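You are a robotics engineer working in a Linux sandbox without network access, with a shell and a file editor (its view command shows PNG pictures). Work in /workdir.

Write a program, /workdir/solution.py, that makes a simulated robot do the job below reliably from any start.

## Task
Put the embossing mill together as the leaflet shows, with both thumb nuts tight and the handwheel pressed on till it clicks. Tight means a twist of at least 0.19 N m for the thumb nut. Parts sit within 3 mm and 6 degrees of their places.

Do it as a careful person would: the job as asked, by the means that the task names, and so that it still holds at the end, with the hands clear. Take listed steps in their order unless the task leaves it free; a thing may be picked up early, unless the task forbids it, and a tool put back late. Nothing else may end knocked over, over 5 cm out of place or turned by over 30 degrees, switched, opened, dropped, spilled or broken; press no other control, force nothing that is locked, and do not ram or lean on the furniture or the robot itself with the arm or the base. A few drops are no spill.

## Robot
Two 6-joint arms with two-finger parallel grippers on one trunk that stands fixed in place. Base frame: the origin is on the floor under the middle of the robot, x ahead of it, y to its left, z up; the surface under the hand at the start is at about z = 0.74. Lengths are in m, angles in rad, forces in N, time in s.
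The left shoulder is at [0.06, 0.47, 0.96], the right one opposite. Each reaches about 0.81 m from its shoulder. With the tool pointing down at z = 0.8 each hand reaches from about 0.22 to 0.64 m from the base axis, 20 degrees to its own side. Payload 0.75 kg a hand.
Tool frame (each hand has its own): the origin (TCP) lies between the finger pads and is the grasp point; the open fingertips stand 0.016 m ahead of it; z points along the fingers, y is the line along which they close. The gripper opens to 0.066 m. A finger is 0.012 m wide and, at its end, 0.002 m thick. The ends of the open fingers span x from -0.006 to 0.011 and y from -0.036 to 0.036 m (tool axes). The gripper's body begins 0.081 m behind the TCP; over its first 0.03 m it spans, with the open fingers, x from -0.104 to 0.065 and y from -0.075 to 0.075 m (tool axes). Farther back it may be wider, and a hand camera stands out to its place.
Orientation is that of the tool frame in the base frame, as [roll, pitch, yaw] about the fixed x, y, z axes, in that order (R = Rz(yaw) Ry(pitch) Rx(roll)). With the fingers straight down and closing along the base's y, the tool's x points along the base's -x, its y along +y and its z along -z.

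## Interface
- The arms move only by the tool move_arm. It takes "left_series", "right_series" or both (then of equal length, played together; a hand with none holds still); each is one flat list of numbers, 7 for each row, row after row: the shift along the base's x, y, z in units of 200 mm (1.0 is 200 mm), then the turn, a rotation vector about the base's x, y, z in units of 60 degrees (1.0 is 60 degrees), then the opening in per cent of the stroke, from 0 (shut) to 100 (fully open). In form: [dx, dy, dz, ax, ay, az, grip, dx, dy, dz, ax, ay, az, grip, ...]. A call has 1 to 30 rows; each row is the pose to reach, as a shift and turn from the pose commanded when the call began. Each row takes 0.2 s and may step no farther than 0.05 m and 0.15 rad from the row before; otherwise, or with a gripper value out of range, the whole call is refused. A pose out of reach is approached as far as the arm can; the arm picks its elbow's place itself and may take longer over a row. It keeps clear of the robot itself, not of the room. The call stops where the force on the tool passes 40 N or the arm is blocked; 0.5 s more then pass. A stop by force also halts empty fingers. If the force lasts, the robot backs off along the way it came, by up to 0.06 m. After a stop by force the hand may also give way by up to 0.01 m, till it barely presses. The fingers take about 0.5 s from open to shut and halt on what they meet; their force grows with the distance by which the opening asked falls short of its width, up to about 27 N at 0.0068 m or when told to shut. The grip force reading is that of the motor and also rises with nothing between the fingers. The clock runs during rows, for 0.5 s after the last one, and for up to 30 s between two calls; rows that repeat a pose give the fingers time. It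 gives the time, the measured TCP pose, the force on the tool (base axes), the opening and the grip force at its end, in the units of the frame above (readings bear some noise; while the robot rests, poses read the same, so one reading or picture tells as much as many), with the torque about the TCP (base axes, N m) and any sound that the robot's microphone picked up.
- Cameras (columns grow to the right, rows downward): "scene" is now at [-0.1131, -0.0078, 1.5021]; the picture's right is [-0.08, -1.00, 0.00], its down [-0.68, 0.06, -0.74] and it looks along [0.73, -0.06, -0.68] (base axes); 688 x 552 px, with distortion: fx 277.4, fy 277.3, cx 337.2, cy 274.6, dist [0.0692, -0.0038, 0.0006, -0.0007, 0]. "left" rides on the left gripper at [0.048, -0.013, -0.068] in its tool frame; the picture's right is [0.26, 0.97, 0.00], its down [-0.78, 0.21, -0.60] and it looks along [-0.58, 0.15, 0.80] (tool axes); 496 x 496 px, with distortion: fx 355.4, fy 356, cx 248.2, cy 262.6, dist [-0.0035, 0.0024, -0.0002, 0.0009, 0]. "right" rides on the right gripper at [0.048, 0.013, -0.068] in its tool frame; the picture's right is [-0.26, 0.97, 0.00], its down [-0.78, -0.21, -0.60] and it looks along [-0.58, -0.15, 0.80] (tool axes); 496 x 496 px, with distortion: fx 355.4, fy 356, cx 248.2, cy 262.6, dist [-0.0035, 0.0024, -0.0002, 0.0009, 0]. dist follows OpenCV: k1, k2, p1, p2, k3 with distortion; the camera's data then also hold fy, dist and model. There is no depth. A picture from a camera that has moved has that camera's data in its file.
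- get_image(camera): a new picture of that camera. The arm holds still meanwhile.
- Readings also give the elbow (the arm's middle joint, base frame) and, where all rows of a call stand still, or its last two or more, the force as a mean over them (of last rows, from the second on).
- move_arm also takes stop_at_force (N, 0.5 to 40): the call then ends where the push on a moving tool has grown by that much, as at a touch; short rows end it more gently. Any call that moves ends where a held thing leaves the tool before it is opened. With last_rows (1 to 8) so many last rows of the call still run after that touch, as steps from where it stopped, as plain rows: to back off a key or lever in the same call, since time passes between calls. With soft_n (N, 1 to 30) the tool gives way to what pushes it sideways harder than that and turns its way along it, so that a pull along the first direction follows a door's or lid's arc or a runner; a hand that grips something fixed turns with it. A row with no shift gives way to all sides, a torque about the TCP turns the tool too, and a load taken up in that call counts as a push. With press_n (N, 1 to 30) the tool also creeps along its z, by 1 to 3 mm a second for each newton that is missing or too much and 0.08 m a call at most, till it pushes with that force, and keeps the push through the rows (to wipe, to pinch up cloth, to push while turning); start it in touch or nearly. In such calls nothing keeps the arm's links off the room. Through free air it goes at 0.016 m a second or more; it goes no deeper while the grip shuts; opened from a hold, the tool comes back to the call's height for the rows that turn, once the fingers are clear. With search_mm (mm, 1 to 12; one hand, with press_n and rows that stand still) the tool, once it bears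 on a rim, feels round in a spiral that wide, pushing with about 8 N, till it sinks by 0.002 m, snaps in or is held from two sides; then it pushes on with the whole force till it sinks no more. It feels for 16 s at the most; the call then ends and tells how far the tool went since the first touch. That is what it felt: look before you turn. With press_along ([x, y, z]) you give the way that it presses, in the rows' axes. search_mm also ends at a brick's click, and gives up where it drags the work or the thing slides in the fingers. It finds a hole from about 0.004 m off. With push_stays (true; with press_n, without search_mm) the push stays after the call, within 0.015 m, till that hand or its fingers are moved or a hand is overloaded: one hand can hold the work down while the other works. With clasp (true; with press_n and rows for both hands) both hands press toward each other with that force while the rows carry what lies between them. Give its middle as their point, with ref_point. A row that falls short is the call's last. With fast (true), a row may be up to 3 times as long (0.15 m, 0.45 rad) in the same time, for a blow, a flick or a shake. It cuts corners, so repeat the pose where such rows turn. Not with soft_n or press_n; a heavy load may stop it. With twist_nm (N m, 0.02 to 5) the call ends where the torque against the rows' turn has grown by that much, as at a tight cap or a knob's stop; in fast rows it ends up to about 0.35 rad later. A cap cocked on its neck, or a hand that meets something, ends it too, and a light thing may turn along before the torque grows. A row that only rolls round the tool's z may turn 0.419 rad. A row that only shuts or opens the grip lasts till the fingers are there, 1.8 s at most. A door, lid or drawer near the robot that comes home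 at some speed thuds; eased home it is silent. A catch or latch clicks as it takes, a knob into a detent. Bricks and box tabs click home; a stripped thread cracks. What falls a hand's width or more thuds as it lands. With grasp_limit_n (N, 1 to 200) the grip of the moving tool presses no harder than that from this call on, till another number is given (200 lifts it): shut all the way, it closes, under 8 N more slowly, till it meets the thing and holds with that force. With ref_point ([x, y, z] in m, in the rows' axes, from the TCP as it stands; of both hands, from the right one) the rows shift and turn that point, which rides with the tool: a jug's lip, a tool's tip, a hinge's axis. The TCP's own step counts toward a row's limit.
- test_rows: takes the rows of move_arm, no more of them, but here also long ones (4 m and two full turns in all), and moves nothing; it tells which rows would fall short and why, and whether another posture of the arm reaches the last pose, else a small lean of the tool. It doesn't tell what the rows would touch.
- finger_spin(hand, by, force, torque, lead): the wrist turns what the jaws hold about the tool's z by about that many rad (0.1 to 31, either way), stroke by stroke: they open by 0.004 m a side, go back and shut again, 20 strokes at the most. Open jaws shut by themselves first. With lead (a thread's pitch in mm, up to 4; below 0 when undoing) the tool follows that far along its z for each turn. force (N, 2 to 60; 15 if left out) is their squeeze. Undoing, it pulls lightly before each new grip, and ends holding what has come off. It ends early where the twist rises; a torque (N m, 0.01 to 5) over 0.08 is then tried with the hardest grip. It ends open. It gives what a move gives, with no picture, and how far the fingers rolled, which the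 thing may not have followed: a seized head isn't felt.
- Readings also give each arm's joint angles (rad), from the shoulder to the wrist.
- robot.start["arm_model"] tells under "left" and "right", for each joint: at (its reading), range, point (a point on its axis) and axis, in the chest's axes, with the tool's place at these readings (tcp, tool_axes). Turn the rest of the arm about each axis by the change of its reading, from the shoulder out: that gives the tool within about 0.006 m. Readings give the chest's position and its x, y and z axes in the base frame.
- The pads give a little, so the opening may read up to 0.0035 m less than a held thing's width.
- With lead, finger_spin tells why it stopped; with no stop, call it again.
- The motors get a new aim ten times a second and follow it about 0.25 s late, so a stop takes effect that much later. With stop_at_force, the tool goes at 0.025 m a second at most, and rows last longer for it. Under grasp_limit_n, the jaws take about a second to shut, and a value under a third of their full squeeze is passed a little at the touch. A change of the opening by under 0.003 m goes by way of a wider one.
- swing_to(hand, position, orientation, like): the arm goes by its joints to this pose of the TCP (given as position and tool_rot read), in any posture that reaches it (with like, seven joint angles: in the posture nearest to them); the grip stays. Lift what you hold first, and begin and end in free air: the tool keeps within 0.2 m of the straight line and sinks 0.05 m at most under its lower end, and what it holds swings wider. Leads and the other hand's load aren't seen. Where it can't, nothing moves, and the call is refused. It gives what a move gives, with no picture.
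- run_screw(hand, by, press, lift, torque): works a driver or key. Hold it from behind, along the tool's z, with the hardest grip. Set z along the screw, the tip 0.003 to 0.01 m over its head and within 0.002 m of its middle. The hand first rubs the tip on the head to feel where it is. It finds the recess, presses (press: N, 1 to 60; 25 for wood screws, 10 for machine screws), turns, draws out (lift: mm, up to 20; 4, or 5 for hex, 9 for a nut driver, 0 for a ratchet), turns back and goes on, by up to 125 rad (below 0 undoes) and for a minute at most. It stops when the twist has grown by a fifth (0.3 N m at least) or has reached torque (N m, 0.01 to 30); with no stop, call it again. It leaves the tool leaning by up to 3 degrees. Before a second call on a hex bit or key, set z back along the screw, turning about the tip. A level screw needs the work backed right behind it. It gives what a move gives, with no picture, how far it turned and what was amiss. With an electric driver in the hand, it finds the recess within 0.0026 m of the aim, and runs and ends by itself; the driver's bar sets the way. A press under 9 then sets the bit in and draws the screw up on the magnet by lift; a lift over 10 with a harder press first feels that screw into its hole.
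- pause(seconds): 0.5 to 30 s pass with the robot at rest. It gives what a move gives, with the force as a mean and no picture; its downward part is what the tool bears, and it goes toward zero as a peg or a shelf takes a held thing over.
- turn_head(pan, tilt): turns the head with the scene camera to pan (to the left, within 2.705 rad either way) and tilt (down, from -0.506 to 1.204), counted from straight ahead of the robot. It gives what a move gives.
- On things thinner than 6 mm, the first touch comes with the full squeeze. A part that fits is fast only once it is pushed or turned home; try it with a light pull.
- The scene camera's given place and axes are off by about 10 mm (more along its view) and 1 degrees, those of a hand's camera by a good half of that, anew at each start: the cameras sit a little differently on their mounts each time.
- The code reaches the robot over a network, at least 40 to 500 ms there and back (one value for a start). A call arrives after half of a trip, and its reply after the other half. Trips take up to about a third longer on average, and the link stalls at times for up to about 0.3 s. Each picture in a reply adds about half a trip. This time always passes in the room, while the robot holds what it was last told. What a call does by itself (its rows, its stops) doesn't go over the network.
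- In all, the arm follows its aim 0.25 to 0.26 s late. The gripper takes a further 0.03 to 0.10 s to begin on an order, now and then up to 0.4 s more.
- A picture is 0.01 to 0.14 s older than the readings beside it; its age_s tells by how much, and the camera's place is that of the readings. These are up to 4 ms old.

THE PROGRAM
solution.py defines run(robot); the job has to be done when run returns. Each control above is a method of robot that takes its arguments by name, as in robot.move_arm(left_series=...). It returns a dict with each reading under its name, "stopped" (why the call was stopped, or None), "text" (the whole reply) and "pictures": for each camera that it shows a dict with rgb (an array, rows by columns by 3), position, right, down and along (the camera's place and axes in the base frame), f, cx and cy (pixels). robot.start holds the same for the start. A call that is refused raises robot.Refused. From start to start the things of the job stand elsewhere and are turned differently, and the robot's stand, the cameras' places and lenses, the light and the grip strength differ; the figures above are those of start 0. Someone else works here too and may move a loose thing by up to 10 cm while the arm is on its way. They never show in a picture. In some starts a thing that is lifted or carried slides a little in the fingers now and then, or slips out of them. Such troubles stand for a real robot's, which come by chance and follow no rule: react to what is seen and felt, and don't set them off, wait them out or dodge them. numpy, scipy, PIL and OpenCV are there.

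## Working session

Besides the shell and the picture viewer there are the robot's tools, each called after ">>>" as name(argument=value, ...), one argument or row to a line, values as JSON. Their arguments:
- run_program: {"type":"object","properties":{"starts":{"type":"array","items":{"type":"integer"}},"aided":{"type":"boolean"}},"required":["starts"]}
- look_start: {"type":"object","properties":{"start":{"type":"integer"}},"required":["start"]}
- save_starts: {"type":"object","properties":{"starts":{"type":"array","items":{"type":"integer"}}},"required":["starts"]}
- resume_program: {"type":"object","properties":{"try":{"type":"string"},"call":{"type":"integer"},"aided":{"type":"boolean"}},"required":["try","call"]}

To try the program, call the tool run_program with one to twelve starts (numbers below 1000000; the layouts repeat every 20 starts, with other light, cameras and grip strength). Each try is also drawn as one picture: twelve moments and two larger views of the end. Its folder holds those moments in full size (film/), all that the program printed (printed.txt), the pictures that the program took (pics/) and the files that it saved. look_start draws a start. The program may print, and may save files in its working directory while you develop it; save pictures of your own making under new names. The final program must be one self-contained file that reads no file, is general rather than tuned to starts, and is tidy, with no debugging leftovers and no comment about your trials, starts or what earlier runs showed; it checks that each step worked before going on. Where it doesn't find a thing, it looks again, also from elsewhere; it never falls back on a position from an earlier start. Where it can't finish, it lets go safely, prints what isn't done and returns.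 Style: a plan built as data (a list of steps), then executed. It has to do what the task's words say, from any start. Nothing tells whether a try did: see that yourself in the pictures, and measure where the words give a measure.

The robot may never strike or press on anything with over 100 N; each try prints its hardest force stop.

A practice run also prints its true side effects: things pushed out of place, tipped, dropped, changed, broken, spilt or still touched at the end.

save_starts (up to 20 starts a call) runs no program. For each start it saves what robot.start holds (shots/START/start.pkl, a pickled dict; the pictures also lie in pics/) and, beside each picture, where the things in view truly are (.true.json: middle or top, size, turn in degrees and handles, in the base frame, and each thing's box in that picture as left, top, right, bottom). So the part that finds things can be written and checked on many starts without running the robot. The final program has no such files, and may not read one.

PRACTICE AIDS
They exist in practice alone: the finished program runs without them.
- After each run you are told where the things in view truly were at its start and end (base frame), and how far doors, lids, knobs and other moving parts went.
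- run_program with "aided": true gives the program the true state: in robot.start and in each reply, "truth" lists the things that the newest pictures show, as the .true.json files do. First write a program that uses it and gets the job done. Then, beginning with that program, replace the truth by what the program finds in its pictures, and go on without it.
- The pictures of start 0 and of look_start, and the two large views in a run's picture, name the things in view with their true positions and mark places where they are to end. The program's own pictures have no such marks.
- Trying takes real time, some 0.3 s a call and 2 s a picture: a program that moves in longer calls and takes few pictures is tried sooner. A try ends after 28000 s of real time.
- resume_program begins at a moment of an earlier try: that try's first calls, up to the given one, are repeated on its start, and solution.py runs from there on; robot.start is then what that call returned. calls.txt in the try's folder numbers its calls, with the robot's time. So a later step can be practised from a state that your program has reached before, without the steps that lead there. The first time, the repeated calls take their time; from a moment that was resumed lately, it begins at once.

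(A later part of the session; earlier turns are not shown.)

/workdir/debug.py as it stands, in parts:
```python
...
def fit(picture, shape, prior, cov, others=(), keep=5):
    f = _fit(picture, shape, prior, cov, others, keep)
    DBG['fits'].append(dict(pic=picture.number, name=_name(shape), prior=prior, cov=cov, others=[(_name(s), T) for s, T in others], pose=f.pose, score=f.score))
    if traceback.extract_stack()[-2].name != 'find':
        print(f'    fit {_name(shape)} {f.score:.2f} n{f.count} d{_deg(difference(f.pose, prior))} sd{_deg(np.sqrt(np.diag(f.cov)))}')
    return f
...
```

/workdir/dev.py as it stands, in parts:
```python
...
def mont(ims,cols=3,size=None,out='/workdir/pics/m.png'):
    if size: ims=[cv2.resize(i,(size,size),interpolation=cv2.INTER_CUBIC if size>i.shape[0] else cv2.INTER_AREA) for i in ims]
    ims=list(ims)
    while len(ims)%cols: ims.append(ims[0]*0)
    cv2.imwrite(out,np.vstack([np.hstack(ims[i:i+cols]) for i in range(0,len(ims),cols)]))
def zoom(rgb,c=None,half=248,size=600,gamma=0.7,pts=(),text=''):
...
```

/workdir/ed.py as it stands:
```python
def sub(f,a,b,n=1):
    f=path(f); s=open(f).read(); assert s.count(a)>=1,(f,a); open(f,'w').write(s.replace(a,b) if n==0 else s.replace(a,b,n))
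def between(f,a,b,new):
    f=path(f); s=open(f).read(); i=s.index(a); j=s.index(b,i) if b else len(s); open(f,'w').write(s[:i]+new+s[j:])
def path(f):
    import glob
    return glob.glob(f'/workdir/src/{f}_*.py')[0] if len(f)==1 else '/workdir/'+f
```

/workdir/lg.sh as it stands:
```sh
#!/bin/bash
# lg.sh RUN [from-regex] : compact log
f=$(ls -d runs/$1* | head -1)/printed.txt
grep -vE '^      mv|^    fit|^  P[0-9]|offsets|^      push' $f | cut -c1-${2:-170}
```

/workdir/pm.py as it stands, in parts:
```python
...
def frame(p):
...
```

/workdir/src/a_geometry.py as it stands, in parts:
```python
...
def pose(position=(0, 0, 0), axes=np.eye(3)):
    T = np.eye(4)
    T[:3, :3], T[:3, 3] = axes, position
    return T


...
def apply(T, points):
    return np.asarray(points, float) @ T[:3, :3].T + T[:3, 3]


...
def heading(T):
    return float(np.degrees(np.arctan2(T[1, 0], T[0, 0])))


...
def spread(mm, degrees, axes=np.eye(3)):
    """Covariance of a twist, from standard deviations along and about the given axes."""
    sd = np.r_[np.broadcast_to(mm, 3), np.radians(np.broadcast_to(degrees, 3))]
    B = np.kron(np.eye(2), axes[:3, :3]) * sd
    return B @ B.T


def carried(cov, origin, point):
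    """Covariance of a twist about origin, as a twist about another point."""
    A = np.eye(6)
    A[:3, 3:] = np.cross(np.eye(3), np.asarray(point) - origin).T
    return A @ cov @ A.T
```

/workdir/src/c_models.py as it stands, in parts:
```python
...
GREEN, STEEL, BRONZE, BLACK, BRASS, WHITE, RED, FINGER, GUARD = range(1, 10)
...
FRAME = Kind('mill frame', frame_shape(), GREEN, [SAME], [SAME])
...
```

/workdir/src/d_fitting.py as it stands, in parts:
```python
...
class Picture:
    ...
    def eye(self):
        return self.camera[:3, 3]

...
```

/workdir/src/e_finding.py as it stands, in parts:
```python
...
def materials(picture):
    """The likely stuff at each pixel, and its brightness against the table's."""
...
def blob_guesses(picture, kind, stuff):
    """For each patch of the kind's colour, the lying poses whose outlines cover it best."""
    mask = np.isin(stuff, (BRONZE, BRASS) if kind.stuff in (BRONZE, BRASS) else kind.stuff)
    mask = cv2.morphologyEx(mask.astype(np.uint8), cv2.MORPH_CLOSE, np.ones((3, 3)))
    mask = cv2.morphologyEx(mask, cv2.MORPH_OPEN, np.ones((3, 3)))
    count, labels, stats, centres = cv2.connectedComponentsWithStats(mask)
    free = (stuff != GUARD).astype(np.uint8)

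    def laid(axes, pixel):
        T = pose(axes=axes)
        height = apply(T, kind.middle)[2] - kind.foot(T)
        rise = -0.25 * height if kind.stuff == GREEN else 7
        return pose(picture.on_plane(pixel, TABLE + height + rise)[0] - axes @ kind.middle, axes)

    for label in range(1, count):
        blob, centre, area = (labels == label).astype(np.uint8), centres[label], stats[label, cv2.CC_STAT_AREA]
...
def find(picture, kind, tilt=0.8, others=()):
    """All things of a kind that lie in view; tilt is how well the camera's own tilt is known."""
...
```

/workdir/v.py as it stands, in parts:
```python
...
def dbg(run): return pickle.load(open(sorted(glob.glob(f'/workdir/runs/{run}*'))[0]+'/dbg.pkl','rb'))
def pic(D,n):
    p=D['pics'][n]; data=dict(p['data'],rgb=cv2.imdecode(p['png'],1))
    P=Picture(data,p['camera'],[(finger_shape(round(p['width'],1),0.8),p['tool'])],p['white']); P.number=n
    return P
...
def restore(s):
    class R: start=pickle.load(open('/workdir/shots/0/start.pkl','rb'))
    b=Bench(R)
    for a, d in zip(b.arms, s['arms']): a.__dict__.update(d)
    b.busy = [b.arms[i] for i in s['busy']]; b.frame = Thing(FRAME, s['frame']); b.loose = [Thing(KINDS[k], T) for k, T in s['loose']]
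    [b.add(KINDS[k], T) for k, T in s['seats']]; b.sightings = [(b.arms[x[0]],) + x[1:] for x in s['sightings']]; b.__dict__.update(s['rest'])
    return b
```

View /workdir/start0/pics/000_scene.png

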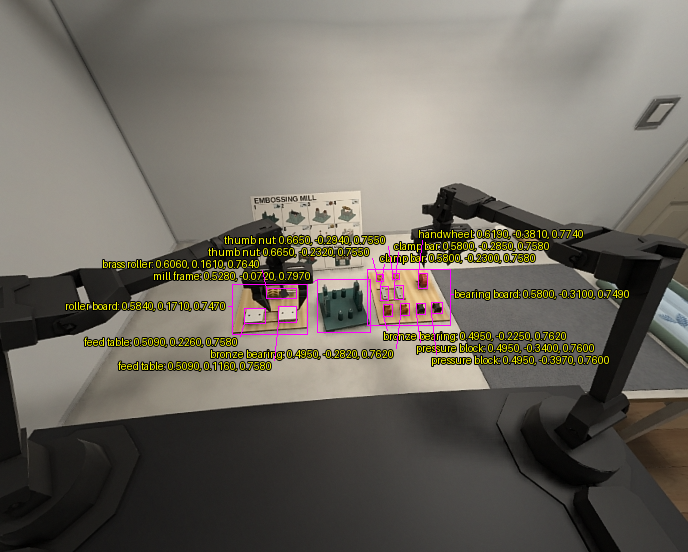

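```bash
cd /workdir; cat dev.py; ls runs/023_start0 runs/023_start0/film; cat shots/0/pics/000_scene.true.json | head -c 3500; ls pics | head -50
```

```text
import pickle,json,glob,sys,time
def load_src(*names):
    for f in sorted(glob.glob('/workdir/src/*.py')):
        if not names or f.split('/')[-1][0] in names: exec(compile(open(f).read(),f,'exec'),globals())
load_src()
np.set_printoptions(precision=2,suppress=True,linewidth=170)
def logs(run): return pickle.load(open(glob.glob(f'/workdir/runs/{run}*')[0]+'/log.pkl','rb'))
def mont(ims,cols=3,size=None,out='/workdir/pics/m.png'):
    if size: ims=[cv2.resize(i,(size,size),interpolation=cv2.INTER_CUBIC if size>i.shape[0] else cv2.INTER_AREA) for i in ims]
    ims=list(ims)
    while len(ims)%cols: ims.append(ims[0]*0)
    cv2.imwrite(out,np.vstack([np.hstack(ims[i:i+cols]) for i in range(0,len(ims),cols)]))
def zoom(rgb,c=None,half=248,size=600,gamma=0.7,pts=(),text=''):
    c=np.array([247.5,247.5] if c is None else c); k=size/(2*half)
    M=np.array([[k,0,size/2-k*c[0]],[0,k,size/2-k*c[1]]])
    im=cv2.warpAffine(np.ascontiguousarray(rgb[:,:,::-1]),M,(size,size),flags=cv2.INTER_CUBIC)
    im=(255*(im/255.)**gamma).astype(np.uint8)
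    for P,col in pts:
        for p in np.array(P).reshape(-1,2):
            q=M[:,:2]@p+M[:,2]
            if np.isfinite(q).all() and abs(q).max()<5000: cv2.circle(im,(int(q[0]*16),int(q[1]*16)),14,col,-1,cv2.LINE_AA,4)
    if text: cv2.putText(im,text,(5,18),0,0.55,(0,0,255),2)
    return im
runs/023_start0:
calls.txt
dbg.pkl
film
film.png
pics
printed.txt
solution.py

runs/023_start0/film:
00_592s.png
01_623s.png
02_623s.png
03_657s.png
04_693s.png
05_729s.png
06_729s.png
07_768s.png
08_809s.png
09_854s.png
10_854s.png
11_891s.png
{"time_s": 0.0, "things": [{"name": "mill frame", "centre": [0.528, -0.072, 0.797], "size": [0.15, 0.172, 0.114], "yaw": -82.0, "tilt": 0, "foot_top_z": [0.74, 0.854], "box": [317, 279, 370, 332]}, {"name": "rubber roller", "centre": [0.676, 0.172, 0.764], "size": [0.032, 0.032, 0.128], "yaw": -180.0, "tilt": 90, "foot_top_z": [0.748, 0.78]}, {"name": "brass roller", "centre": [0.606, 0.161, 0.764], "size": [0.032, 0.032, 0.148], "yaw": -180.0, "tilt": 90, "foot_top_z": [0.748, 0.78], "box": [266, 288, 296, 298]}, {"name": "bronze bearing", "centre": [0.495, -0.225, 0.762], "size": [0.021, 0.03, 0.027], "yaw": -90.0, "tilt": 0, "foot_top_z": [0.748, 0.775], "box": [383, 304, 392, 316]}, {"name": "pressure block", "centre": [0.495, -0.34, 0.76], "size": [0.021, 0.03, 0.023], "yaw": -90.0, "tilt": 0, "foot_top_z": [0.748, 0.771], "box": [416, 303, 425, 314]}, {"name": "clamp bar", "centre": [0.58, -0.23, 0.758], "size": [0.016, 0.064, 0.008], "yaw": -90.0, "tilt": 0, "foot_top_z": [0.754, 0.762], "box": [380, 286, 388, 300]}, {"name": "feed table", "centre": [0.509, 0.226, 0.758], "size": [0.058, 0.056, 0.008], "yaw": -90.0, "tilt": 0, "foot_top_z": [0.754, 0.762], "box": [244, 308, 265, 323]}, {"name": "bronze bearing", "centre": [0.495, -0.282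, 0.762], "size": [0.021, 0.03, 0.027], "yaw": -90.0, "tilt": 0, "foot_top_z": [0.748, 0.775], "box": [400, 303, 409, 315]}, {"name": "pressure block", "centre": [0.495, -0.397, 0.76], "size": [0.021, 0.03, 0.023], "yaw": -90.0, "tilt": 0, "foot_top_z": [0.748, 0.771], "box": [431, 302, 442, 313]}, {"name": "clamp bar", "centre": [0.58, -0.285, 0.758], "size": [0.016, 0.064, 0.008], "yaw": -90.0, "tilt": 0, "foot_top_z": [0.754, 0.762], "box": [394, 285, 403, 299]}, {"name": "feed table", "centre": [0.509, 0.116, 0.758], "size": [0.058, 0.056, 0.008], "yaw": -90.0, "tilt": 0, "foot_top_z": [0.754, 0.762], "box": [278, 306, 296, 322]}, {"name": "thumb nut", "centre": [0.665, -0.232, 0.755], "size": [0.025, 0.025, 0.015], "yaw": 90.0, "tilt": 0, "foot_top_z": [0.748, 0.763], "box": [376, 274, 383, 281]}, {"name": "thumb nut", "centre": [0.665, -0.294, 0.755], "size": [0.025, 0.025, 0.015], "yaw": 90.0, "tilt": 0, "foot_top_z": [0.748, 0.763], "box": [392, 273, 399, 279]}, {"name": "handwheel", "centre": [0.619, -0.381, 0.774], "size": [0.052, 0.052, 0.023], "yaw": 0.0, "tilt": 90, "foot_top_z": [0.747, 0.801], "box": [418, 273, 427, 288]}, {"name": "bearing board", "centre": [0.58, -0.31, 0.749], "size": [0.24, 0.26, 0.018], "yaw": -90.0, "tilt": 0, "foot_top_z": [0.74, 0.758], "box": [367, 269, 450, 325]}, {"name": "roller board", "centre": [0.584, 0.171, 0.747], "size": [0.24, 0.26, 0.014], "yaw": -90.0, "tilt": 0, "foot_top_z": [0.74, 0.754], "box": [232, 284, 307, 334]}]}all_left.png
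all_scene.png
m.png
m1.png
m2.png
```

View /workdir/runs/023_start0/film.png

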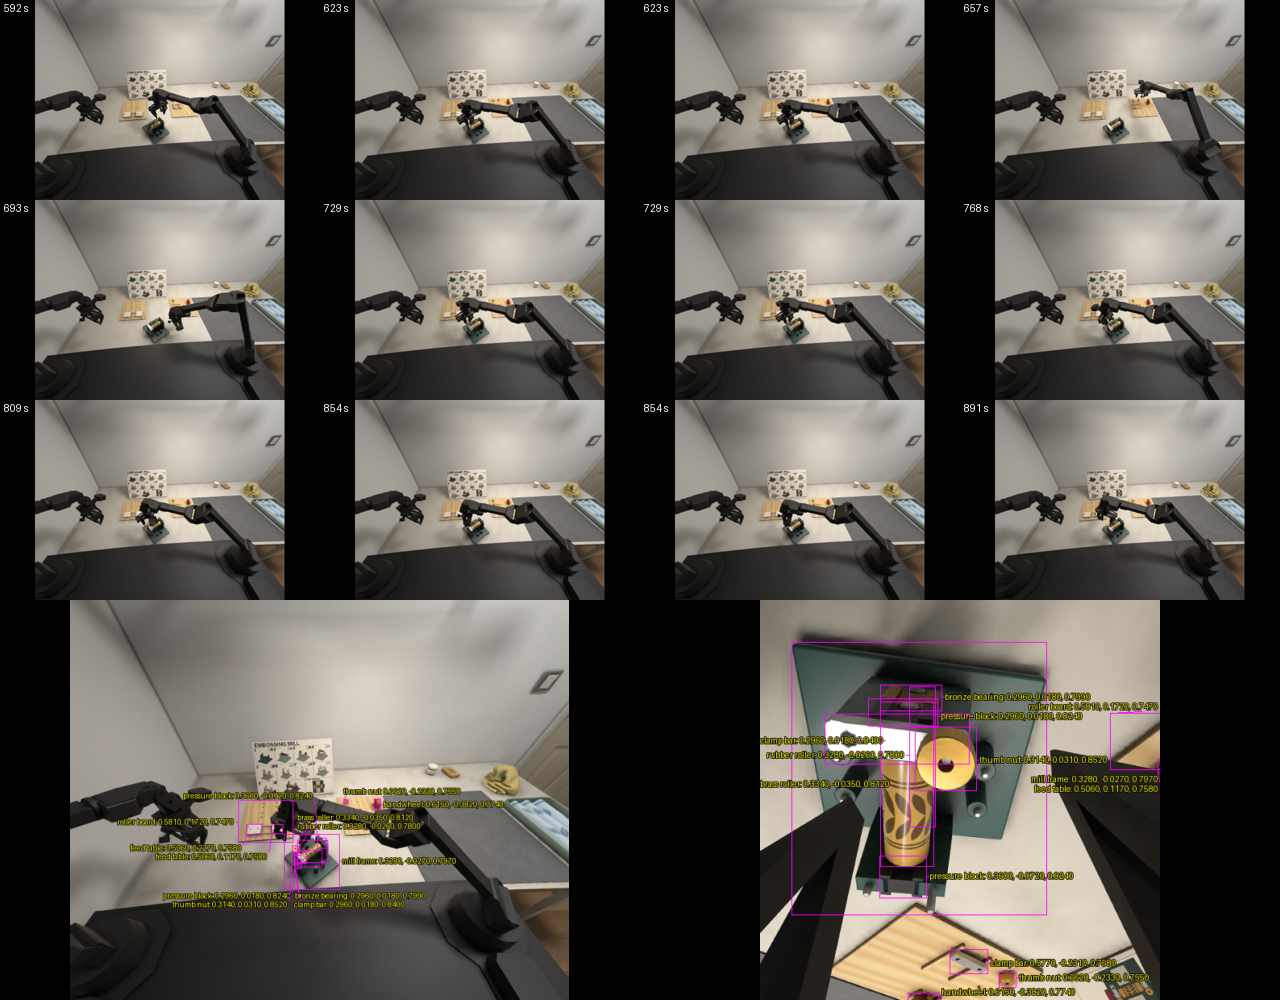

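```bash
cd /workdir; ./lg.sh 023 220 | tail -80
```

```text
=== step 8 clamp bar far from the handwheel: call 319, 1 s real, 1 s cpu
 pick clamp bar at [ 581.46 -290.65  752.84] by right cost 2.8 grip [ 0.  -3.4 18.5] leans [0, 0]
   shut 15.100000000000001 27.1
   => along 40.09 (40.3) aside 2.30 off [-0.34 -2.2  40.09  0.46 -0.71  0.07]
   => along 23.92 (24.1) aside 0.90 off [ 0.31 -0.85 23.92 -0.32 -0.34  0.01]
   => along 22.57 (22.7) aside 0.87 off [-0.27 -0.83 22.57 -0.21  0.14  0.  ]
   => along 0.46 (0.6) aside 0.91 off [ 0.42 -0.81  0.46 -0.22  0.27  0.  ]
clamp bar far from the handwheel: -0.2 (-0.1) mm along, 1.6 mm aside, score 0.57
=== step 10 thumb nut far from the handwheel: call 360, 73 s real, 6 s cpu
 pick thumb nut at [ 663.56 -300.16  755.07] by right cost 3.3 grip [ 0.    5.68 21.2 ] leans [20, 20]
   shut 24.1 26.8
 pick thumb nut at [ 329.72 -231.24  747.52] by right cost 1.9 grip [ 0.  0. 21.] leans [0, 0]
   shut 22.2 27.0
   => along 24.86 (25.0) aside 5.41 off [-5.09 -1.48 24.86 -0.4  -0.58 -0.29]
   => along 16.73 (16.8) aside 1.37 off [ 1.31 -0.31 16.73 -0.44  0.13 -0.11]
   => along 16.53 (16.5) aside 0.50 off [ 0.38 -0.34 16.53 -0.04 -0.11 -0.03]
   => along 6.72 (7.0) aside 0.67 off [-0.23 -0.67  6.72 -1.64  0.09 -0.01]
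   shut 22.700000000000003 11.7
    light q6 0.511 lag [  2. -13.  -4.  -2. -17.  -1.] twist -0.01 F [-0.9, -2.9, 8.0] w 22.7 11.7 tool [-55.2  22.1 129.5] t 745.3
    turned q6 2.592 lag [  1. -13.  -6.   0. -16.   8.] twist 0.01 F [-4.9, -8.7, 1.5] w 22.7 11.6 tool [-55.1  21.9 129.1] t 747.4
    open q6 0.002 lag [  1. -19.  -8.  -0.  -2.  -2.] twist -0.01 F [-0.3, -1.2, -0.2] w 39.6 0.1 tool [-56.3  23.5 134.3] t 751.8
thumb nut far from the handwheel: 5.9 (6.0) mm along, 0.4 mm aside, score 0.69
    settled q6 -2.601 lag [-4. -9. -4.  3. -0.  0.] twist -0.01 F [1.4, 2.9, 1.2] w 39.6 0.0 tool [-55.5  21.7 132. ] t 757.2
   shut 24.299999999999997 9.9
    gripped q6 -2.604 lag [-2. -9. -9.  0.  5.  3.] twist 0.03 F [-1.2, -1.0, 0.4] w 24.3 9.9 tool [-55.   21.8 130.4] t 758.9
    turned q6 2.587 lag [  0. -14.   1.  -2.  -4.  13.] twist 0.02 F [-3.1, -4.5, 0.2] w 24.3 9.9 tool [-54.7  22.3 129.5] t 763.6
    open q6 0.002 lag [  1. -19.  -5.   1.  -2.  -2.] twist -0.02 F [0.2, -0.5, -0.3] w 40.4 0.0 tool [-53.2  21.6 133.5] t 768.0
thumb nut far from the handwheel: 5.1 (5.2) mm along, 0.4 mm aside, score 0.67
    settled q6 -2.599 lag [  1. -36.  -3.  -1.  -7.  -2.] twist -0.01 F [-1.3, -2.0, -2.6] w 40.4 0.1 tool [-55.9  21.  131.9] t 775.7
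   shut 23.599999999999998 9.5
    gripped q6 -2.602 lag [  3. -35.  -3.   2.  -4.   1.] twist 0.01 F [1.0, 1.5, 0.1] w 23.6 9.5 tool [-54.9  22.5 132.4] t 777.9
    turned q6 2.588 lag [  1. -29. -10.  -1.  -1.  12.] twist 0.03 F [-1.7, -2.8, -4.0] w 23.0 10.4 tool [-56.3  20.9 132.1] t 782.5
    open q6 0.0 lag [  1. -31. -11.   2.  -2.   0.] twist 0.02 F [1.6, 3.3, -2.3] w 39.8 0.0 tool [-55.5  21.2 139.9] t 786.9
thumb nut far from the handwheel: 4.4 (4.5) mm along, 0.6 mm aside, score 0.70
    settled q6 -2.601 lag [ -1. -10.  -4.   2.  -9.  -3.] twist 0.01 F [-2.9, -6.6, -0.5] w 39.8 0.0 tool [-55.   21.5 131.1] t 793.9
   shut 24.299999999999997 10.9
    gripped q6 -2.606 lag [  0. -11.  -6.  -1.  -3.   2.] twist -0.01 F [-5.0, -7.5, -0.2] w 24.3 10.9 tool [-55.3  22.  130.1] t 795.6
    turned q6 2.59 lag [  0. -11.  -3.  -1.  -7.  10.] twist 0.04 F [-2.8, -5.7, 1.4] w 24.3 10.5 tool [-55.2  22.  129. ] t 800.3
    open q6 0.002 lag [  1. -17.  -4.  -1.  -4.  -2.] twist -0.01 F [-0.8, -1.3, 0.4] w 40.4 0.1 tool [-54.9  22.1 134.5] t 804.5
thumb nut far from the handwheel: 3.6 (3.7) mm along, 0.5 mm aside, score 0.69
    settled q6 -2.597 lag [  3. -36.   4.   2.  -2.   5.] twist 0.03 F [4.4, 8.5, 0.0] w 40.4 0.1 tool [-55.   22.2 129.3] t 809.9
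   shut 23.5 9.9
    gripped q6 -2.597 lag [  2. -35.  -4.   0.   1.   5.] twist -0.01 F [4.9, 7.5, 0.2] w 23.5 9.9 tool [-55.1  20.9 127.7] t 812.2
    turned q6 2.587 lag [ -1. -32.  -4.  -3. -16.  13.] twist 0.01 F [-4.2, -6.2, -0.5] w 22.9 9.8 tool [-55.6  16.9 127.5] t 816.6
    open q6 0.003 lag [  1. -36.  -7.   2.  -1.  -3.] twist 0.01 F [3.0, 6.6, -1.6] w 40.0 0.0 tool [-55.2  19.8 133.7] t 821.0
thumb nut far from the handwheel: 3.1 (3.2) mm along, 1.0 mm aside, score 0.68
    settled q6 -2.599 lag [ -3. -39.  -2.   3.  -3.   4.] twist -0.02 F [1.1, 4.2, -2.3] w 40.0 0.1 tool [-54.1  20.7 128.9] t 829.1
   shut 24.6 11.0
    gripped q6 -2.597 lag [ -3. -35.  -2.  -3.  -5.   2.] twist -0.01 F [-1.7, -2.2, -1.0] w 24.6 11.0 tool [-55.1  20.1 130.9] t 831.0
    turned q6 2.594 lag [ -2. -33.   0.   1.  -4.   6.] twist 0.07 F [3.7, 7.2, -0.7] w 24.6 10.3 tool [-54.4  21.2 131. ] t 835.5
    open q6 0.003 lag [ -0. -34.  -8.  -3.  -4.  -3.] twist -0.03 F [0.4, 0.7, -2.6] w 40.2 0.1 tool [-53.4  20.1 137.1] t 839.9
thumb nut far from the handwheel: 2.0 (2.1) mm along, 0.5 mm aside, score 0.69
    settled q6 -2.592 lag [  1. -13.  15.  -1. -13.   3.] twist 0.03 F [1.3, 1.6, 1.9] w 40.2 0.1 tool [-55.7  23.7 131.9] t 847.9
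   shut 23.400000000000002 9.8
    gripped q6 -2.588 lag [  1. -14.   5.   2.  -6.  -1.] twist -0.02 F [-1.7, -3.6, -0.1] w 23.4 9.8 tool [-54.8  23.1 128.6] t 849.7
    turned q6 2.588 lag [-1. -9. -1.  1.  2. 12.] twist 0.01 F [0.0, 1.4, 2.1] w 22.8 10.4 tool [-56.2  22.7 127.6] t 854.2
    open q6 0.007 lag [ -0. -16.  -1.   1.  -8.  -7.] twist -0.07 F [-3.8, -7.2, 0.4] w 39.8 0.1 tool [-54.8  20.8 133.2] t 858.8
thumb nut far from the handwheel: 1.1 (1.2) mm along, 0.4 mm aside, score 0.70
    settled q6 -2.601 lag [ -2. -11.  -9.   3.  -2.   7.] twist 0.02 F [-1.3, -3.5, 0.2] w 39.8 0.0 tool [-54.6  19.8 128. ] t 866.8
   shut 24.6 9.8
    gripped q6 -2.595 lag [ -3. -11. -11.  -2.  -0.   1.] twist 0.0 F [-4.2, -6.9, 0.1] w 24.6 9.8 tool [-55.5  19.2 127.2] t 868.5
    turned q6 2.573 lag [ -3. -15.  -0.  -2.   4.  27.] twist 0.24 F [1.1, 2.3, -0.1] w 24.0 12.7 tool [-56.9  21.9 126.9] t 873.0
    open q6 1.503 lag [ -0. -15.  -1.  -1.  -6.  -3.] twist 0.02 F [1.0, 0.2, 0.7] w 40.2 0.0 tool [-54.6  20.6 126.4] t 875.6
   shut 22.0 26.9
    shut q6 1.503 lag [ -1. -15.  -0.  -3.  -4.  -3.] twist 0.01 F [-2.1, -4.7, -0.1] w 22.0 26.9 tool [-55.3  20.9 126.4] t 876.8
    tight q6 1.504 lag [ -1. -16.   1.  -3.  -4.  26.] twist 0.16 F [1.1, 1.4, 2.4] w 22.0 26.7 tool [-55.4  21.  126.4] t 877.9
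    tight q6 1.529 lag [ -1. -16.   1.  -2.  -4.  31.] twist 0.24 F [2.3, 5.8, 7.3] w 22.5 27.4 tool [-55.3  21.1 126.3] t 879.0
    tight q6 1.555 lag [ -1. -16.  -0.  -2.  -3.  35.] twist 0.27 F [3.0, 4.5, 4.7] w 22.5 27.4 tool [-55.3  21.1 126.3] t 880.1
    tight q6 1.585 lag [ -1. -16.  -0.  -2.  -3.  35.] twist 0.29 F [3.4, 4.5, 5.8] w 22.5 27.0 tool [-55.3  21.1 126.3] t 881.2
    tight q6 1.613 lag [ -2. -15.  -0.   1.  -3.  37.] twist 0.3 F [2.8, 4.9, 4.8] w 22.5 27.0 tool [-55.4  21.  126.3] t 882.4
    tight q6 1.635 lag [ -1. -15.  -2.  -1.  -2.  45.] twist 0.35 F [0.9, 0.0, 2.8] w 22.5 27.0 tool [-55.4  20.9 126.3] t 883.5
    later q6 1.646 lag [ -1. -15.  -2.  -1.  -2.  34.] twist 0.23 F [0.2, 0.9, 1.0] w 22.5 27.0 tool [-55.4  20.8 126.3] t 885.2
thumb nut far from the handwheel: -0.1 (-0.0) mm along, 0.5 mm aside, score 0.77
END 518 calls, 26 pictures, 324 s real, 18 s cpu
```

```bash
cd /workdir; for r in 020 021 022; do echo == $r; grep -E "^  P[0-9]|Not done|: the |^===" runs/${r}_start0/printed.txt | head -70 | cut -c1-110; done
```

```text
== 020
=== step 8 clamp bar far from the handwheel: call 319, 288 s real, 1 s cpu
  P0 right call 322 tool [ 587.97 -292.21  831.01] w 65.6
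  P1 right call 324 tool [ 582.61 -289.59  790.88] w 65.6
  P2 right call 335 tool [ 581.1  -291.09  899.1 ] w 14.9
  P3 right call 337 tool [307.03  22.71 890.8 ] w 14.9
  P4 right call 340 tool [309.17  21.42 874.68] w 14.9
  P5 right call 345 tool [309.06  21.28 851.46] w 14.9
  P6 right call 350 tool [308.47  21.05 886.75] w 65.6
=== step 9 clamp bar by the handwheel: call 350, 313 s real, 5 s cpu
  P7 right call 353 tool [ 588.14 -236.34  832.52] w 65.6
  P8 right call 355 tool [ 583.29 -234.11  791.  ] w 65.6
  P9 right call 363 tool [ 579.75 -236.39  900.72] w 15.0
  P10 right call 365 tool [367.32 -69.14 889.73] w 15.0
  P11 right call 370 tool [366.76 -73.04 875.05] w 15.0
  P12 right call 376 tool [365.63 -73.52 851.88] w 14.9
  P13 right call 381 tool [364.62 -75.53 887.23] w 65.4
=== step 10 thumb nut far from the handwheel: call 381, 339 s real, 9 s cpu
  P14 right call 384 tool [ 641.21 -302.75  828.21] w 65.4
  P15 right call 386 tool [ 645.49 -299.04  786.1 ] w 65.4
  P16 right call 398 tool [ 657.14 -300.04  900.72] w 23.5
  P17 right call 410 tool [ 330.83 -227.75  821.78] w 65.7
  P18 right call 412 tool [ 332.69 -229.06  782.14] w 65.7
  P19 right call 421 tool [ 330.88 -232.11  899.55] w 22.1
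  P20 right call 423 tool [317.57  29.63 885.31] w 22.1
  P21 right call 430 tool [321.26  27.63 875.6 ] w 22.1
  P22 right call 437 tool [321.47  30.48 878.6 ] w 22.1
  P23 right call 444 tool [321.77  31.31 879.08] w 22.1
  P24 right call 447 tool [321.5   29.12 868.11] w 22.1
   reply finger_spin ['fingers rolled: 3.822', 'strokes: 8', 'stopped: the arm has no room for the strokes'] t
  P25 right call 449 tool [321.81  29.72 867.47] w 23.0
   reply finger_spin ['fingers rolled: 2.007', 'strokes: 4', 'stopped: the arm has no room for the strokes'] t
  P26 right call 451 tool [320.94  29.2  868.84] w 24.2
== 021
=== step 10 thumb nut far from the handwheel: call 381, 61 s real, 1 s cpu
  P0 right call 453 tool [319.27  25.73 864.18] w 36.0
   reply move_arm ['stops so far: 2, the hardest at 48 N', 'stopped in row 6 (right hand): the arm was blocked
thumb nut far from the handwheel: the right arm was stopped: stopped in row 6 (right hand): the arm was blocke
  P1 right call 469 tool [ 241.75  -86.1  1028.64] w 65.9
  P2 left call 472 tool [ 249.46   18.63 1028.21] w 66.0
  P3 right call 475 tool [ 424.4  -115.08 1001.69] w 65.9
  P4 left call 478 tool [414.47  22.87 980.25] w 66.0
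  P5 right call 481 tool [ 471.01 -296.74 1021.71] w 65.9
  P6 left call 484 tool [ 448.15 -117.59  903.77] w 66.0
  P7 left call 486 tool [ 474.86  208.81 1014.91] w 66.0
  P8 right call 489 tool [430.68  66.34 936.13] w 65.9
  P9 right call 491 tool [ 276.46 -227.46 1033.15] w 65.9
  P10 left call 494 tool [264.92 -75.59 980.91] w 66.0
  P11 left call 496 tool [ 292.77  183.02 1034.3 ] w 66.0
  P12 right call 499 tool [257.53  33.06 972.62] w 65.9
  P13 right call 502 tool [ 460.56 -400.67 1024.22] w 65.9
  P14 left call 505 tool [ 490.71  312.31 1020.94] w 66.0
  P15 right call 508 tool [ 514.73 -109.34  971.98] w 65.9
  P16 left call 511 tool [508.31  34.37 942.18] w 66.0
  P17 right call 514 tool [ 247.    -61.47 1025.  ] w 65.9
  P18 left call 517 tool [ 255.92   41.17 1022.26] w 66.0
thumb nut far from the handwheel: the mill frame is not to be seen
  P19 right call 523 tool [ 240.08  -90.04 1021.33] w 65.9
  P20 left call 526 tool [ 251.15   18.16 1020.42] w 66.0
  P21 right call 529 tool [ 420.46 -113.17  998.52] w 65.9
  P22 left call 532 tool [416.58  22.22 979.25] w 66.0
  P23 right call 535 tool [ 472.28 -296.35 1019.38] w 65.9
  P24 left call 538 tool [ 448.74 -119.64  900.38] w 66.0
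  P25 left call 540 tool [ 474.17  210.87 1006.46] w 66.0
  P26 right call 543 tool [432.51  65.97 935.85] w 65.9
  P27 right call 545 tool [ 277.48 -228.5  1028.15] w 65.9
  P28 left call 548 tool [265.33 -79.23 979.51] w 66.0
  P29 left call 550 tool [ 289.42  188.42 1029.49] w 66.0
  P30 right call 553 tool [255.75  32.19 971.64] w 65.9
  P31 right call 556 tool [ 461.21 -399.96 1027.09] w 65.9
  P32 left call 559 tool [ 492.96  314.12 1021.46] w 66.0
  P33 right call 562 tool [ 513.97 -108.16  971.31] w 65.9
  P34 left call 565 tool [510.22  35.01 946.57] w 66.0
  P35 right call 568 tool [ 248.81  -61.48 1022.77] w 65.9
  P36 left call 571 tool [ 258.03   41.78 1020.02] w 66.0
thumb nut far from the handwheel: the mill frame is not to be seen
  P37 right call 577 tool [ 242.1   -88.37 1020.6 ] w 65.9
  P38 left call 580 tool [ 252.79   16.47 1025.12] w 66.0
  P39 right call 583 tool [ 419.94 -113.96  997.42] w 65.9
  P40 left call 586 tool [416.3   22.7  979.45] w 66.0
  P41 right call 589 tool [ 471.24 -295.31 1021.92] w 65.9
  P42 left call 592 tool [ 448.45 -120.2   901.57] w 66.0
  P43 left call 594 tool [ 474.79  210.86 1008.46] w 66.0
  P44 right call 597 tool [430.52  67.32 937.64] w 65.9
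  P45 right call 599 tool [ 275.06 -228.34 1029.05] w 65.9
  P46 left call 602 tool [267.73 -76.11 983.94] w 66.0
  P47 left call 604 tool [ 289.19  184.11 1032.46] w 66.0
  P48 right call 607 tool [256.32  30.86 974.16] w 65.9
  P49 right call 609 tool [ 461.57 -400.94 1028.39] w 65.9
  P50 left call 612 tool [ 493.37  316.53 1023.35] w 66.0
  P51 right call 615 tool [ 515.69 -111.38  967.72] w 65.9
  P52 left call 618 tool [508.44  33.9  950.38] w 66.0
  P53 right call 621 tool [ 248.36  -62.22 1021.65] w 65.9
  P54 left call 624 tool [ 258.41   43.25 1024.86] w 66.0
thumb nut far from the handwheel: the mill frame is not to be seen
  P55 right call 630 tool [ 239.91  -88.1  1021.77] w 65.9
  P56 left call 633 tool [ 252.7    15.28 1023.49] w 66.0
  P57 right call 636 tool [ 421.9  -116.58  997.9 ] w 65.9
  P58 left call 639 tool [414.36  19.73 981.55] w 66.0
  P59 right call 642 tool [ 471.22 -299.24 1020.04] w 65.9
  P60 left call 645 tool [ 446.9  -120.98  905.36] w 66.0
  P61 left call 647 tool [ 473.06  209.31 1016.02] w 66.0
  P62 right call 650 tool [429.36  67.23 935.35] w 65.9
  P63 right call 652 tool [ 277.01 -224.78 1033.47] w 65.9
== 022
=== step 0 find the frame and the parts: call 0, 0 s real, 1 s cpu
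```

```bash
cd /workdir; cat > t.py <<'EOF'
from v import *
D=dbg('021'); ims=[]
for n in (1,2,3,4,9,10):
    P=pic(D,n); stuff,light=materials(P)
    im=zoom(P.rgb,None,248,400)
    m=cv2.resize((stuff==GREEN).astype(np.uint8),(400,400))
    im2=im.copy(); im2[m>0]=(255,0,255); ims+= [im,im2]
mont(ims,4)
EOF
python3 t.py
```

```text
(no output)
```

View /workdir/pics/m.png

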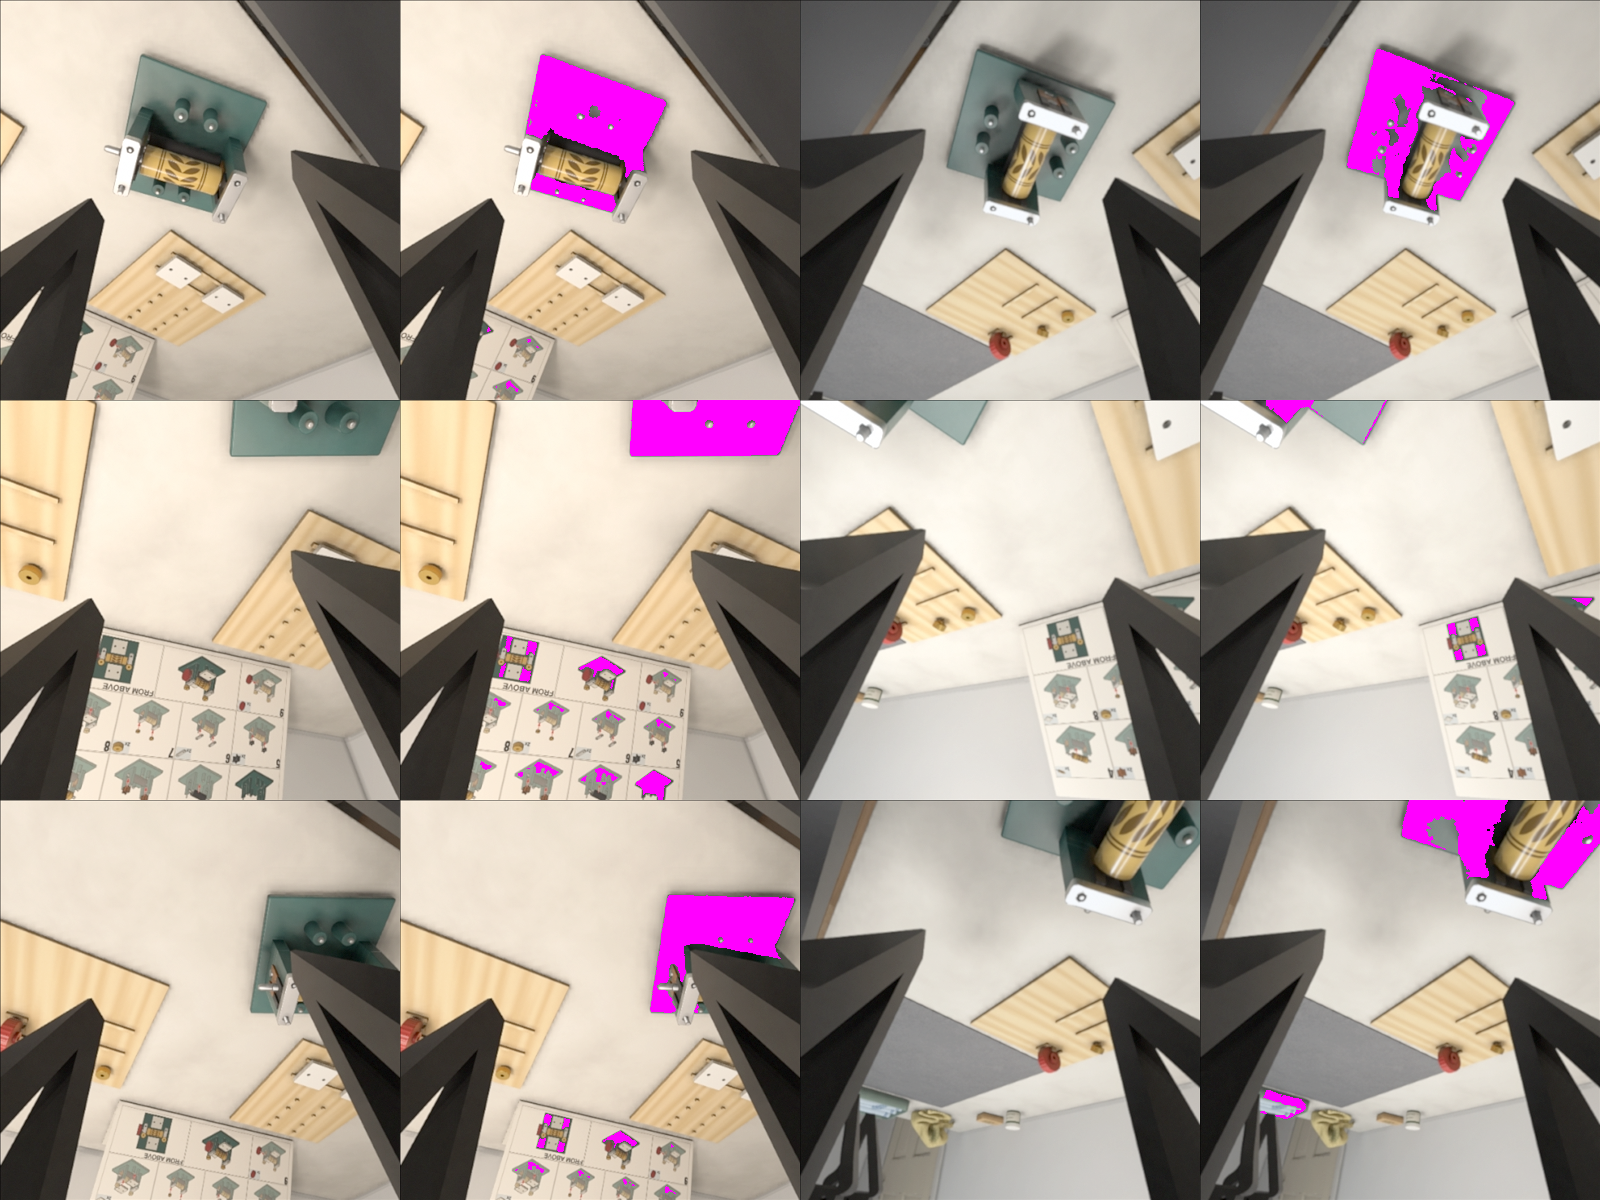

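```bash
cd /workdir; cat > t.py <<'EOF'
from v import *
import dev
D=dbg('021'); b=restore(D['states'][10]); print(b.frame.pose[:3,3],heading(b.frame.pose))
for n in (1,2,17,18,19,20,9,12):
    P=pic(D,n); stuff,light=materials(P)
    gs=list(blob_guesses(P,b.built,stuff))
    print(n,[[(T[:3,3].round(),round(heading(T))) for T in g] for g in gs])
    for g in gs:
        for T in g:
            kind=b.built; tilt=1.5
            middle = apply(T, kind.middle)
            slide = np.r_[(middle - P.eye) / (middle[2] - P.eye[2]), 0, 0, 0]
            cov = spread(3 + tilt, (tilt, tilt, 6)) + np.outer(slide, slide) * (6 + 2 * tilt) ** 2
            f=fit(P, kind.shape, T, carried(cov, middle, T[:3, 3]))
            print('    ',f.score,f.pose[:3,3],heading(f.pose))
    f=fit(P,b.built.shape,b.frame.pose,spread((25,25,3),(1,1,15)),keep=10); print('   wide',f.score,f.pose[:3,3],heading(f.pose))
EOF
python3 t.py
```

```text
[332.25 -29.14 740.  ] -58.22607592050922
1 [[(array([300., -37., 726.]), 132), (array([300., -37., 726.]), -48)]]
     0.17640220290611056 [300.59 -38.09 735.4 ] 115.02021666979581
     0.17387501527175114 [301.99 -35.85 731.23] -64.82459832308223
   wide 0.5992724275566275 [327.64 -29.48 739.03] -65.69511324519341
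2 [[]]
   wide 0.5036222018839474 [330.83 -30.94 737.63] -65.55923049228133
17 [[(array([295., -41., 726.]), 132), (array([295., -41., 726.]), -48)]]
     0.17914836970140025 [295.75 -42.69 740.83] 115.19154435978704
     0.17009654052668938 [295.73 -42.62 740.9 ] -64.69238292079616
   wide 0.5912088573951501 [327.41 -29.41 739.16] -65.67961278697877
18 []
   wide 0.5406385617764228 [328.15 -29.11 742.57] -65.75176675011762
19 [[(array([300., -37., 726.]), 132), (array([300., -37., 726.]), -48)]]
     0.14309791006003708 [298.82 -38.7  738.82] 118.7204456659885
     0.17288142283588187 [302.37 -36.31 732.12] -65.2594808359615
   wide 0.6069879156527945 [327.21 -29.51 739.18] -65.65524708887709
20 [[]]
   wide 0.5339097589243827 [327.69 -29.92 742.75] -65.53486007530776
9 [[(array([310., -36., 726.]), 36), (array([310., -36., 726.]), -144)]]
     0.2935054102461524 [313.31 -14.12 702.79] 24.683733683572417
     0.33002150425719845 [315.46 -11.86 694.38] -155.3011905856538
   wide 0.48281876305230587 [328.09 -28.81 738.76] -65.77858189284878
12 []
   wide 0.7143490646311829 [327.01 -29.79 740.68] -65.47138367034563
```

```bash
cd /workdir; python3 - <<'EOF'
from ed import *
sub('e',"""    mask = cv2.morphologyEx(mask, cv2.MORPH_OPEN, np.ones((3, 3)))
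""","""    mask = cv2.morphologyEx(mask, cv2.MORPH_OPEN, np.ones((3, 3)))
    if kind.stuff == GREEN:     # the parts in the frame hide much of it
        mask = cv2.morphologyEx(mask, cv2.MORPH_CLOSE, cv2.getStructuringElement(cv2.MORPH_ELLIPSE, (81, 81)))
""")
sub('e',"""            cov = spread(3 + tilt, (tilt, tilt, 6)) + np.outer(slide, slide) * (6 + 2 * tilt) ** 2
""","""            mm, degrees = (10, 9) if kind.stuff == GREEN else (3, 6)
            cov = spread((mm + tilt, mm + tilt, 3), (tilt, tilt, degrees)) + np.outer(slide, slide) * (6 + 2 * tilt) ** 2
""")
EOF
cat > t.py <<'EOF'
from v import *
D=dbg('021'); b=restore(D['states'][10]); print(b.frame.pose[:3,3],heading(b.frame.pose))
for n in (1,2,17,18,19,20,9,12):
    P=pic(D,n); t=time.time()
    print(n,[(round(f.score,2),f.pose[:3,3].round(),round(heading(f.pose))) for f in find(P,b.built,1.5)],time.time()-t)
for run in ('019_start0','019_start3','007_start1','007_start2'):
    D=dbg(run)
    for n in range(4,16):
        if D['pics'][n]['white'] is None: continue
        P=pic(D,n); print(run,n,[(round(f.score,2),f.pose[:3,3].round(),round(heading(f.pose))) for f in find(P,FRAME,4)])
EOF
python3 t.py
```

```text
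[332.25 -29.14 740.  ] -58.22607592050922
1 [(0.6, array([328., -29., 739.]), 114)] 0.8714063167572021
2 [(0.51, array([328., -29., 743.]), -66)] 0.8959167003631592
17 [(0.59, array([327., -29., 739.]), -66)] 0.8719959259033203
18 [(0.54, array([328., -29., 743.]), -66)] 0.8781003952026367
19 [(0.61, array([327., -29., 739.]), 114)] 0.8695709705352783
20 [(0.54, array([328., -30., 743.]), -66)] 0.9041869640350342
9 [] 0.8057446479797363
12 [] 0.047991275787353516
019_start0 4 [(0.61, array([519., -57., 743.]), -81)]
019_start0 5 [(0.62, array([530., -76., 740.]), -81)]
019_start0 6 [(0.63, array([531., -81., 739.]), -81)]
019_start0 7 [(0.65, array([529., -77., 741.]), -82)]
019_start0 8 [(0.55, array([533., -73., 740.]), -83)]
019_start0 9 [(0.57, array([525., -76., 744.]), -82)]
019_start0 10 [(0.63, array([529., -72., 739.]), -82)]
019_start0 11 []
019_start0 12 []
019_start0 13 [(0.63, array([530., -75., 739.]), -82)]
019_start0 14 []
019_start0 15 [(0.63, array([323., -76., 741.]), -73)]
019_start3 4 []
019_start3 5 [(0.62, array([581., -53., 739.]), -79)]
019_start3 6 [(0.6, array([582., -58., 741.]), -79)]
019_start3 7 []
019_start3 8 []
019_start3 9 []
019_start3 10 []
019_start3 11 []
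019_start3 12 []
019_start3 13 []
019_start3 14 []
019_start3 15 [(0.59, array([324., -71., 737.]), -75)]Traceback (most recent call last):
  File "/workdir/t.py", line 7, in <module>
    D=dbg(run)
  File "/workdir/v.py", line 5, in dbg
    def dbg(run): return pickle.load(open(sorted(glob.glob(f'/workdir/runs/{run}*'))[0]+'/dbg.pkl','rb'))
                                     ~~~~^^^^^^^^^^^^^^^^^^^^^^^^^^^^^^^^^^^^^^^^^^^^^^^^^^^^^^^^^^^^^^^
FileNotFoundError: [Errno 2] No such file or directory: '/workdir/runs/007_start1/dbg.pkl'
```

```bash
cd /workdir; grep -E "^  P[0-9]|fit mill" runs/019_start3/printed.txt | head -34 | cut -c1-120; python3 v.py 019_start3 4 7 8 9 10 11
```

```text
  P0 right call 5 tool [ 289.51 -328.61  974.8 ] w 66.2
  P1 right call 7 tool [ 289.2  -328.21  974.89] w 42.2
  P2 left call 13 tool [290.84 329.99 977.28] w 66.0
  P3 left call 15 tool [290.62 330.11 977.18] w 41.8
  P4 right call 18 tool [ 420.3  -127.39 1005.5 ] w 65.7
    fit mill frame 0.64 n1034 d[-0.01 -0.01  0.01 -0.   -0.   -0.  ] sd[0.34 0.18 0.42 0.12 0.13 0.12]
  P5 right call 20 tool [ 474.64 -101.55  969.58] w 65.7
    fit mill frame 0.63 n1075 d[-0.35 -1.18 -1.07  0.01 -0.04  0.  ] sd[0.27 0.17 0.34 0.14 0.16 0.13]
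  P6 right call 22 tool [ 537.34 -161.42  971.6 ] w 65.7
    fit mill frame 0.61 n1213 d[ 1.97 -2.2   0.47 -0.23 -0.33 -0.11] sd[0.19 0.24 0.37 0.17 0.15 0.12]
  P7 right call 25 tool [464.15 -39.4  967.51] w 65.7
    fit mill frame 0.66 n1077 d[-1.08  3.19 -0.66  0.74 -0.04  0.19] sd[0.25 0.15 0.34 0.13 0.16 0.13]
  P8 left call 28 tool [470.61   9.29 949.99] w 66.1
    fit mill frame 0.57 n1169 d[ 0.01 -0.01 -0.    0.01  0.   -0.  ] sd[0.26 0.23 0.36 0.12 0.12 0.12]
  P9 left call 30 tool [468.56 -42.85 943.2 ] w 66.1
    fit mill frame 0.65 n973 d[ 0.47 -0.08 -0.03 -0.03 -0.13 -0.04] sd[0.28 0.16 0.32 0.14 0.16 0.13]
  P10 left call 33 tool [534.22  53.83 930.35] w 66.1
    fit mill frame 0.65 n1006 d[ 2.57  1.4   0.31  0.22 -0.39  0.23] sd[0.18 0.29 0.31 0.15 0.12 0.1 ]
  P11 right call 36 tool [ 483.59 -306.19  973.77] w 65.7
  P12 left call 39 tool [524.86 201.49 973.23] w 66.1
  P13 right call 44 tool [535.2  -96.58 870.33] w 65.7
    fit mill frame 0.63 n372 d[ 3.02 -0.85  0.27  0.11 -0.5  -0.43] sd[0.12 0.15 0.35 0.22 0.22 0.13]
  P14 right call 47 tool [540.47 -82.44 822.58] w 44.9
    fit mill frame 0.67 n258 d[ 0.35 -0.45 -0.42 -0.06 -0.37  0.12] sd[0.14 0.13 0.39 0.15 0.22 0.12]
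  P15 right call 65 tool [ 255.27 -168.72 1029.5 ] w 65.8
    fit mill frame 0.60 n1377 d[-0.7   5.77 -3.27 -0.17  0.01  2.19] sd[0.21 0.24 0.5  0.18 0.16 0.13]
  P16 right call 68 tool [364.28 -36.47 870.91] w 65.8
    fit mill frame 0.58 n713 d[ 4.67 -3.73 -1.81 -0.25 -0.72 -0.15] sd[0.14 0.16 0.22 0.15 0.13 0.12]
  P17 right call 71 tool [371.22 -39.61 824.94] w 44.6
    fit mill frame 0.54 n550 d[ 0.68 -1.12 -1.97 -0.37 -0.61  0.03] sd[0.11 0.15 0.19 0.15 0.14 0.11]
  P18 right call 86 tool [ 241.25  -95.88 1035.94] w 66.2
    fit mill frame 0.50 n1183 d[ 4.68 -5.97 -2.99 -1.19 -0.35  6.86] sd[0.37 0.35 0.66 0.29 0.22 0.25]
  P19 right call 88 tool [ 248.43 -104.33  974.17] w 66.2
    fit mill frame 0.66 n1029 d[ 2.91 -6.76 -0.99 -0.24  0.13  0.94] sd[0.2  0.2  0.33 0.16 0.16 0.13]
```

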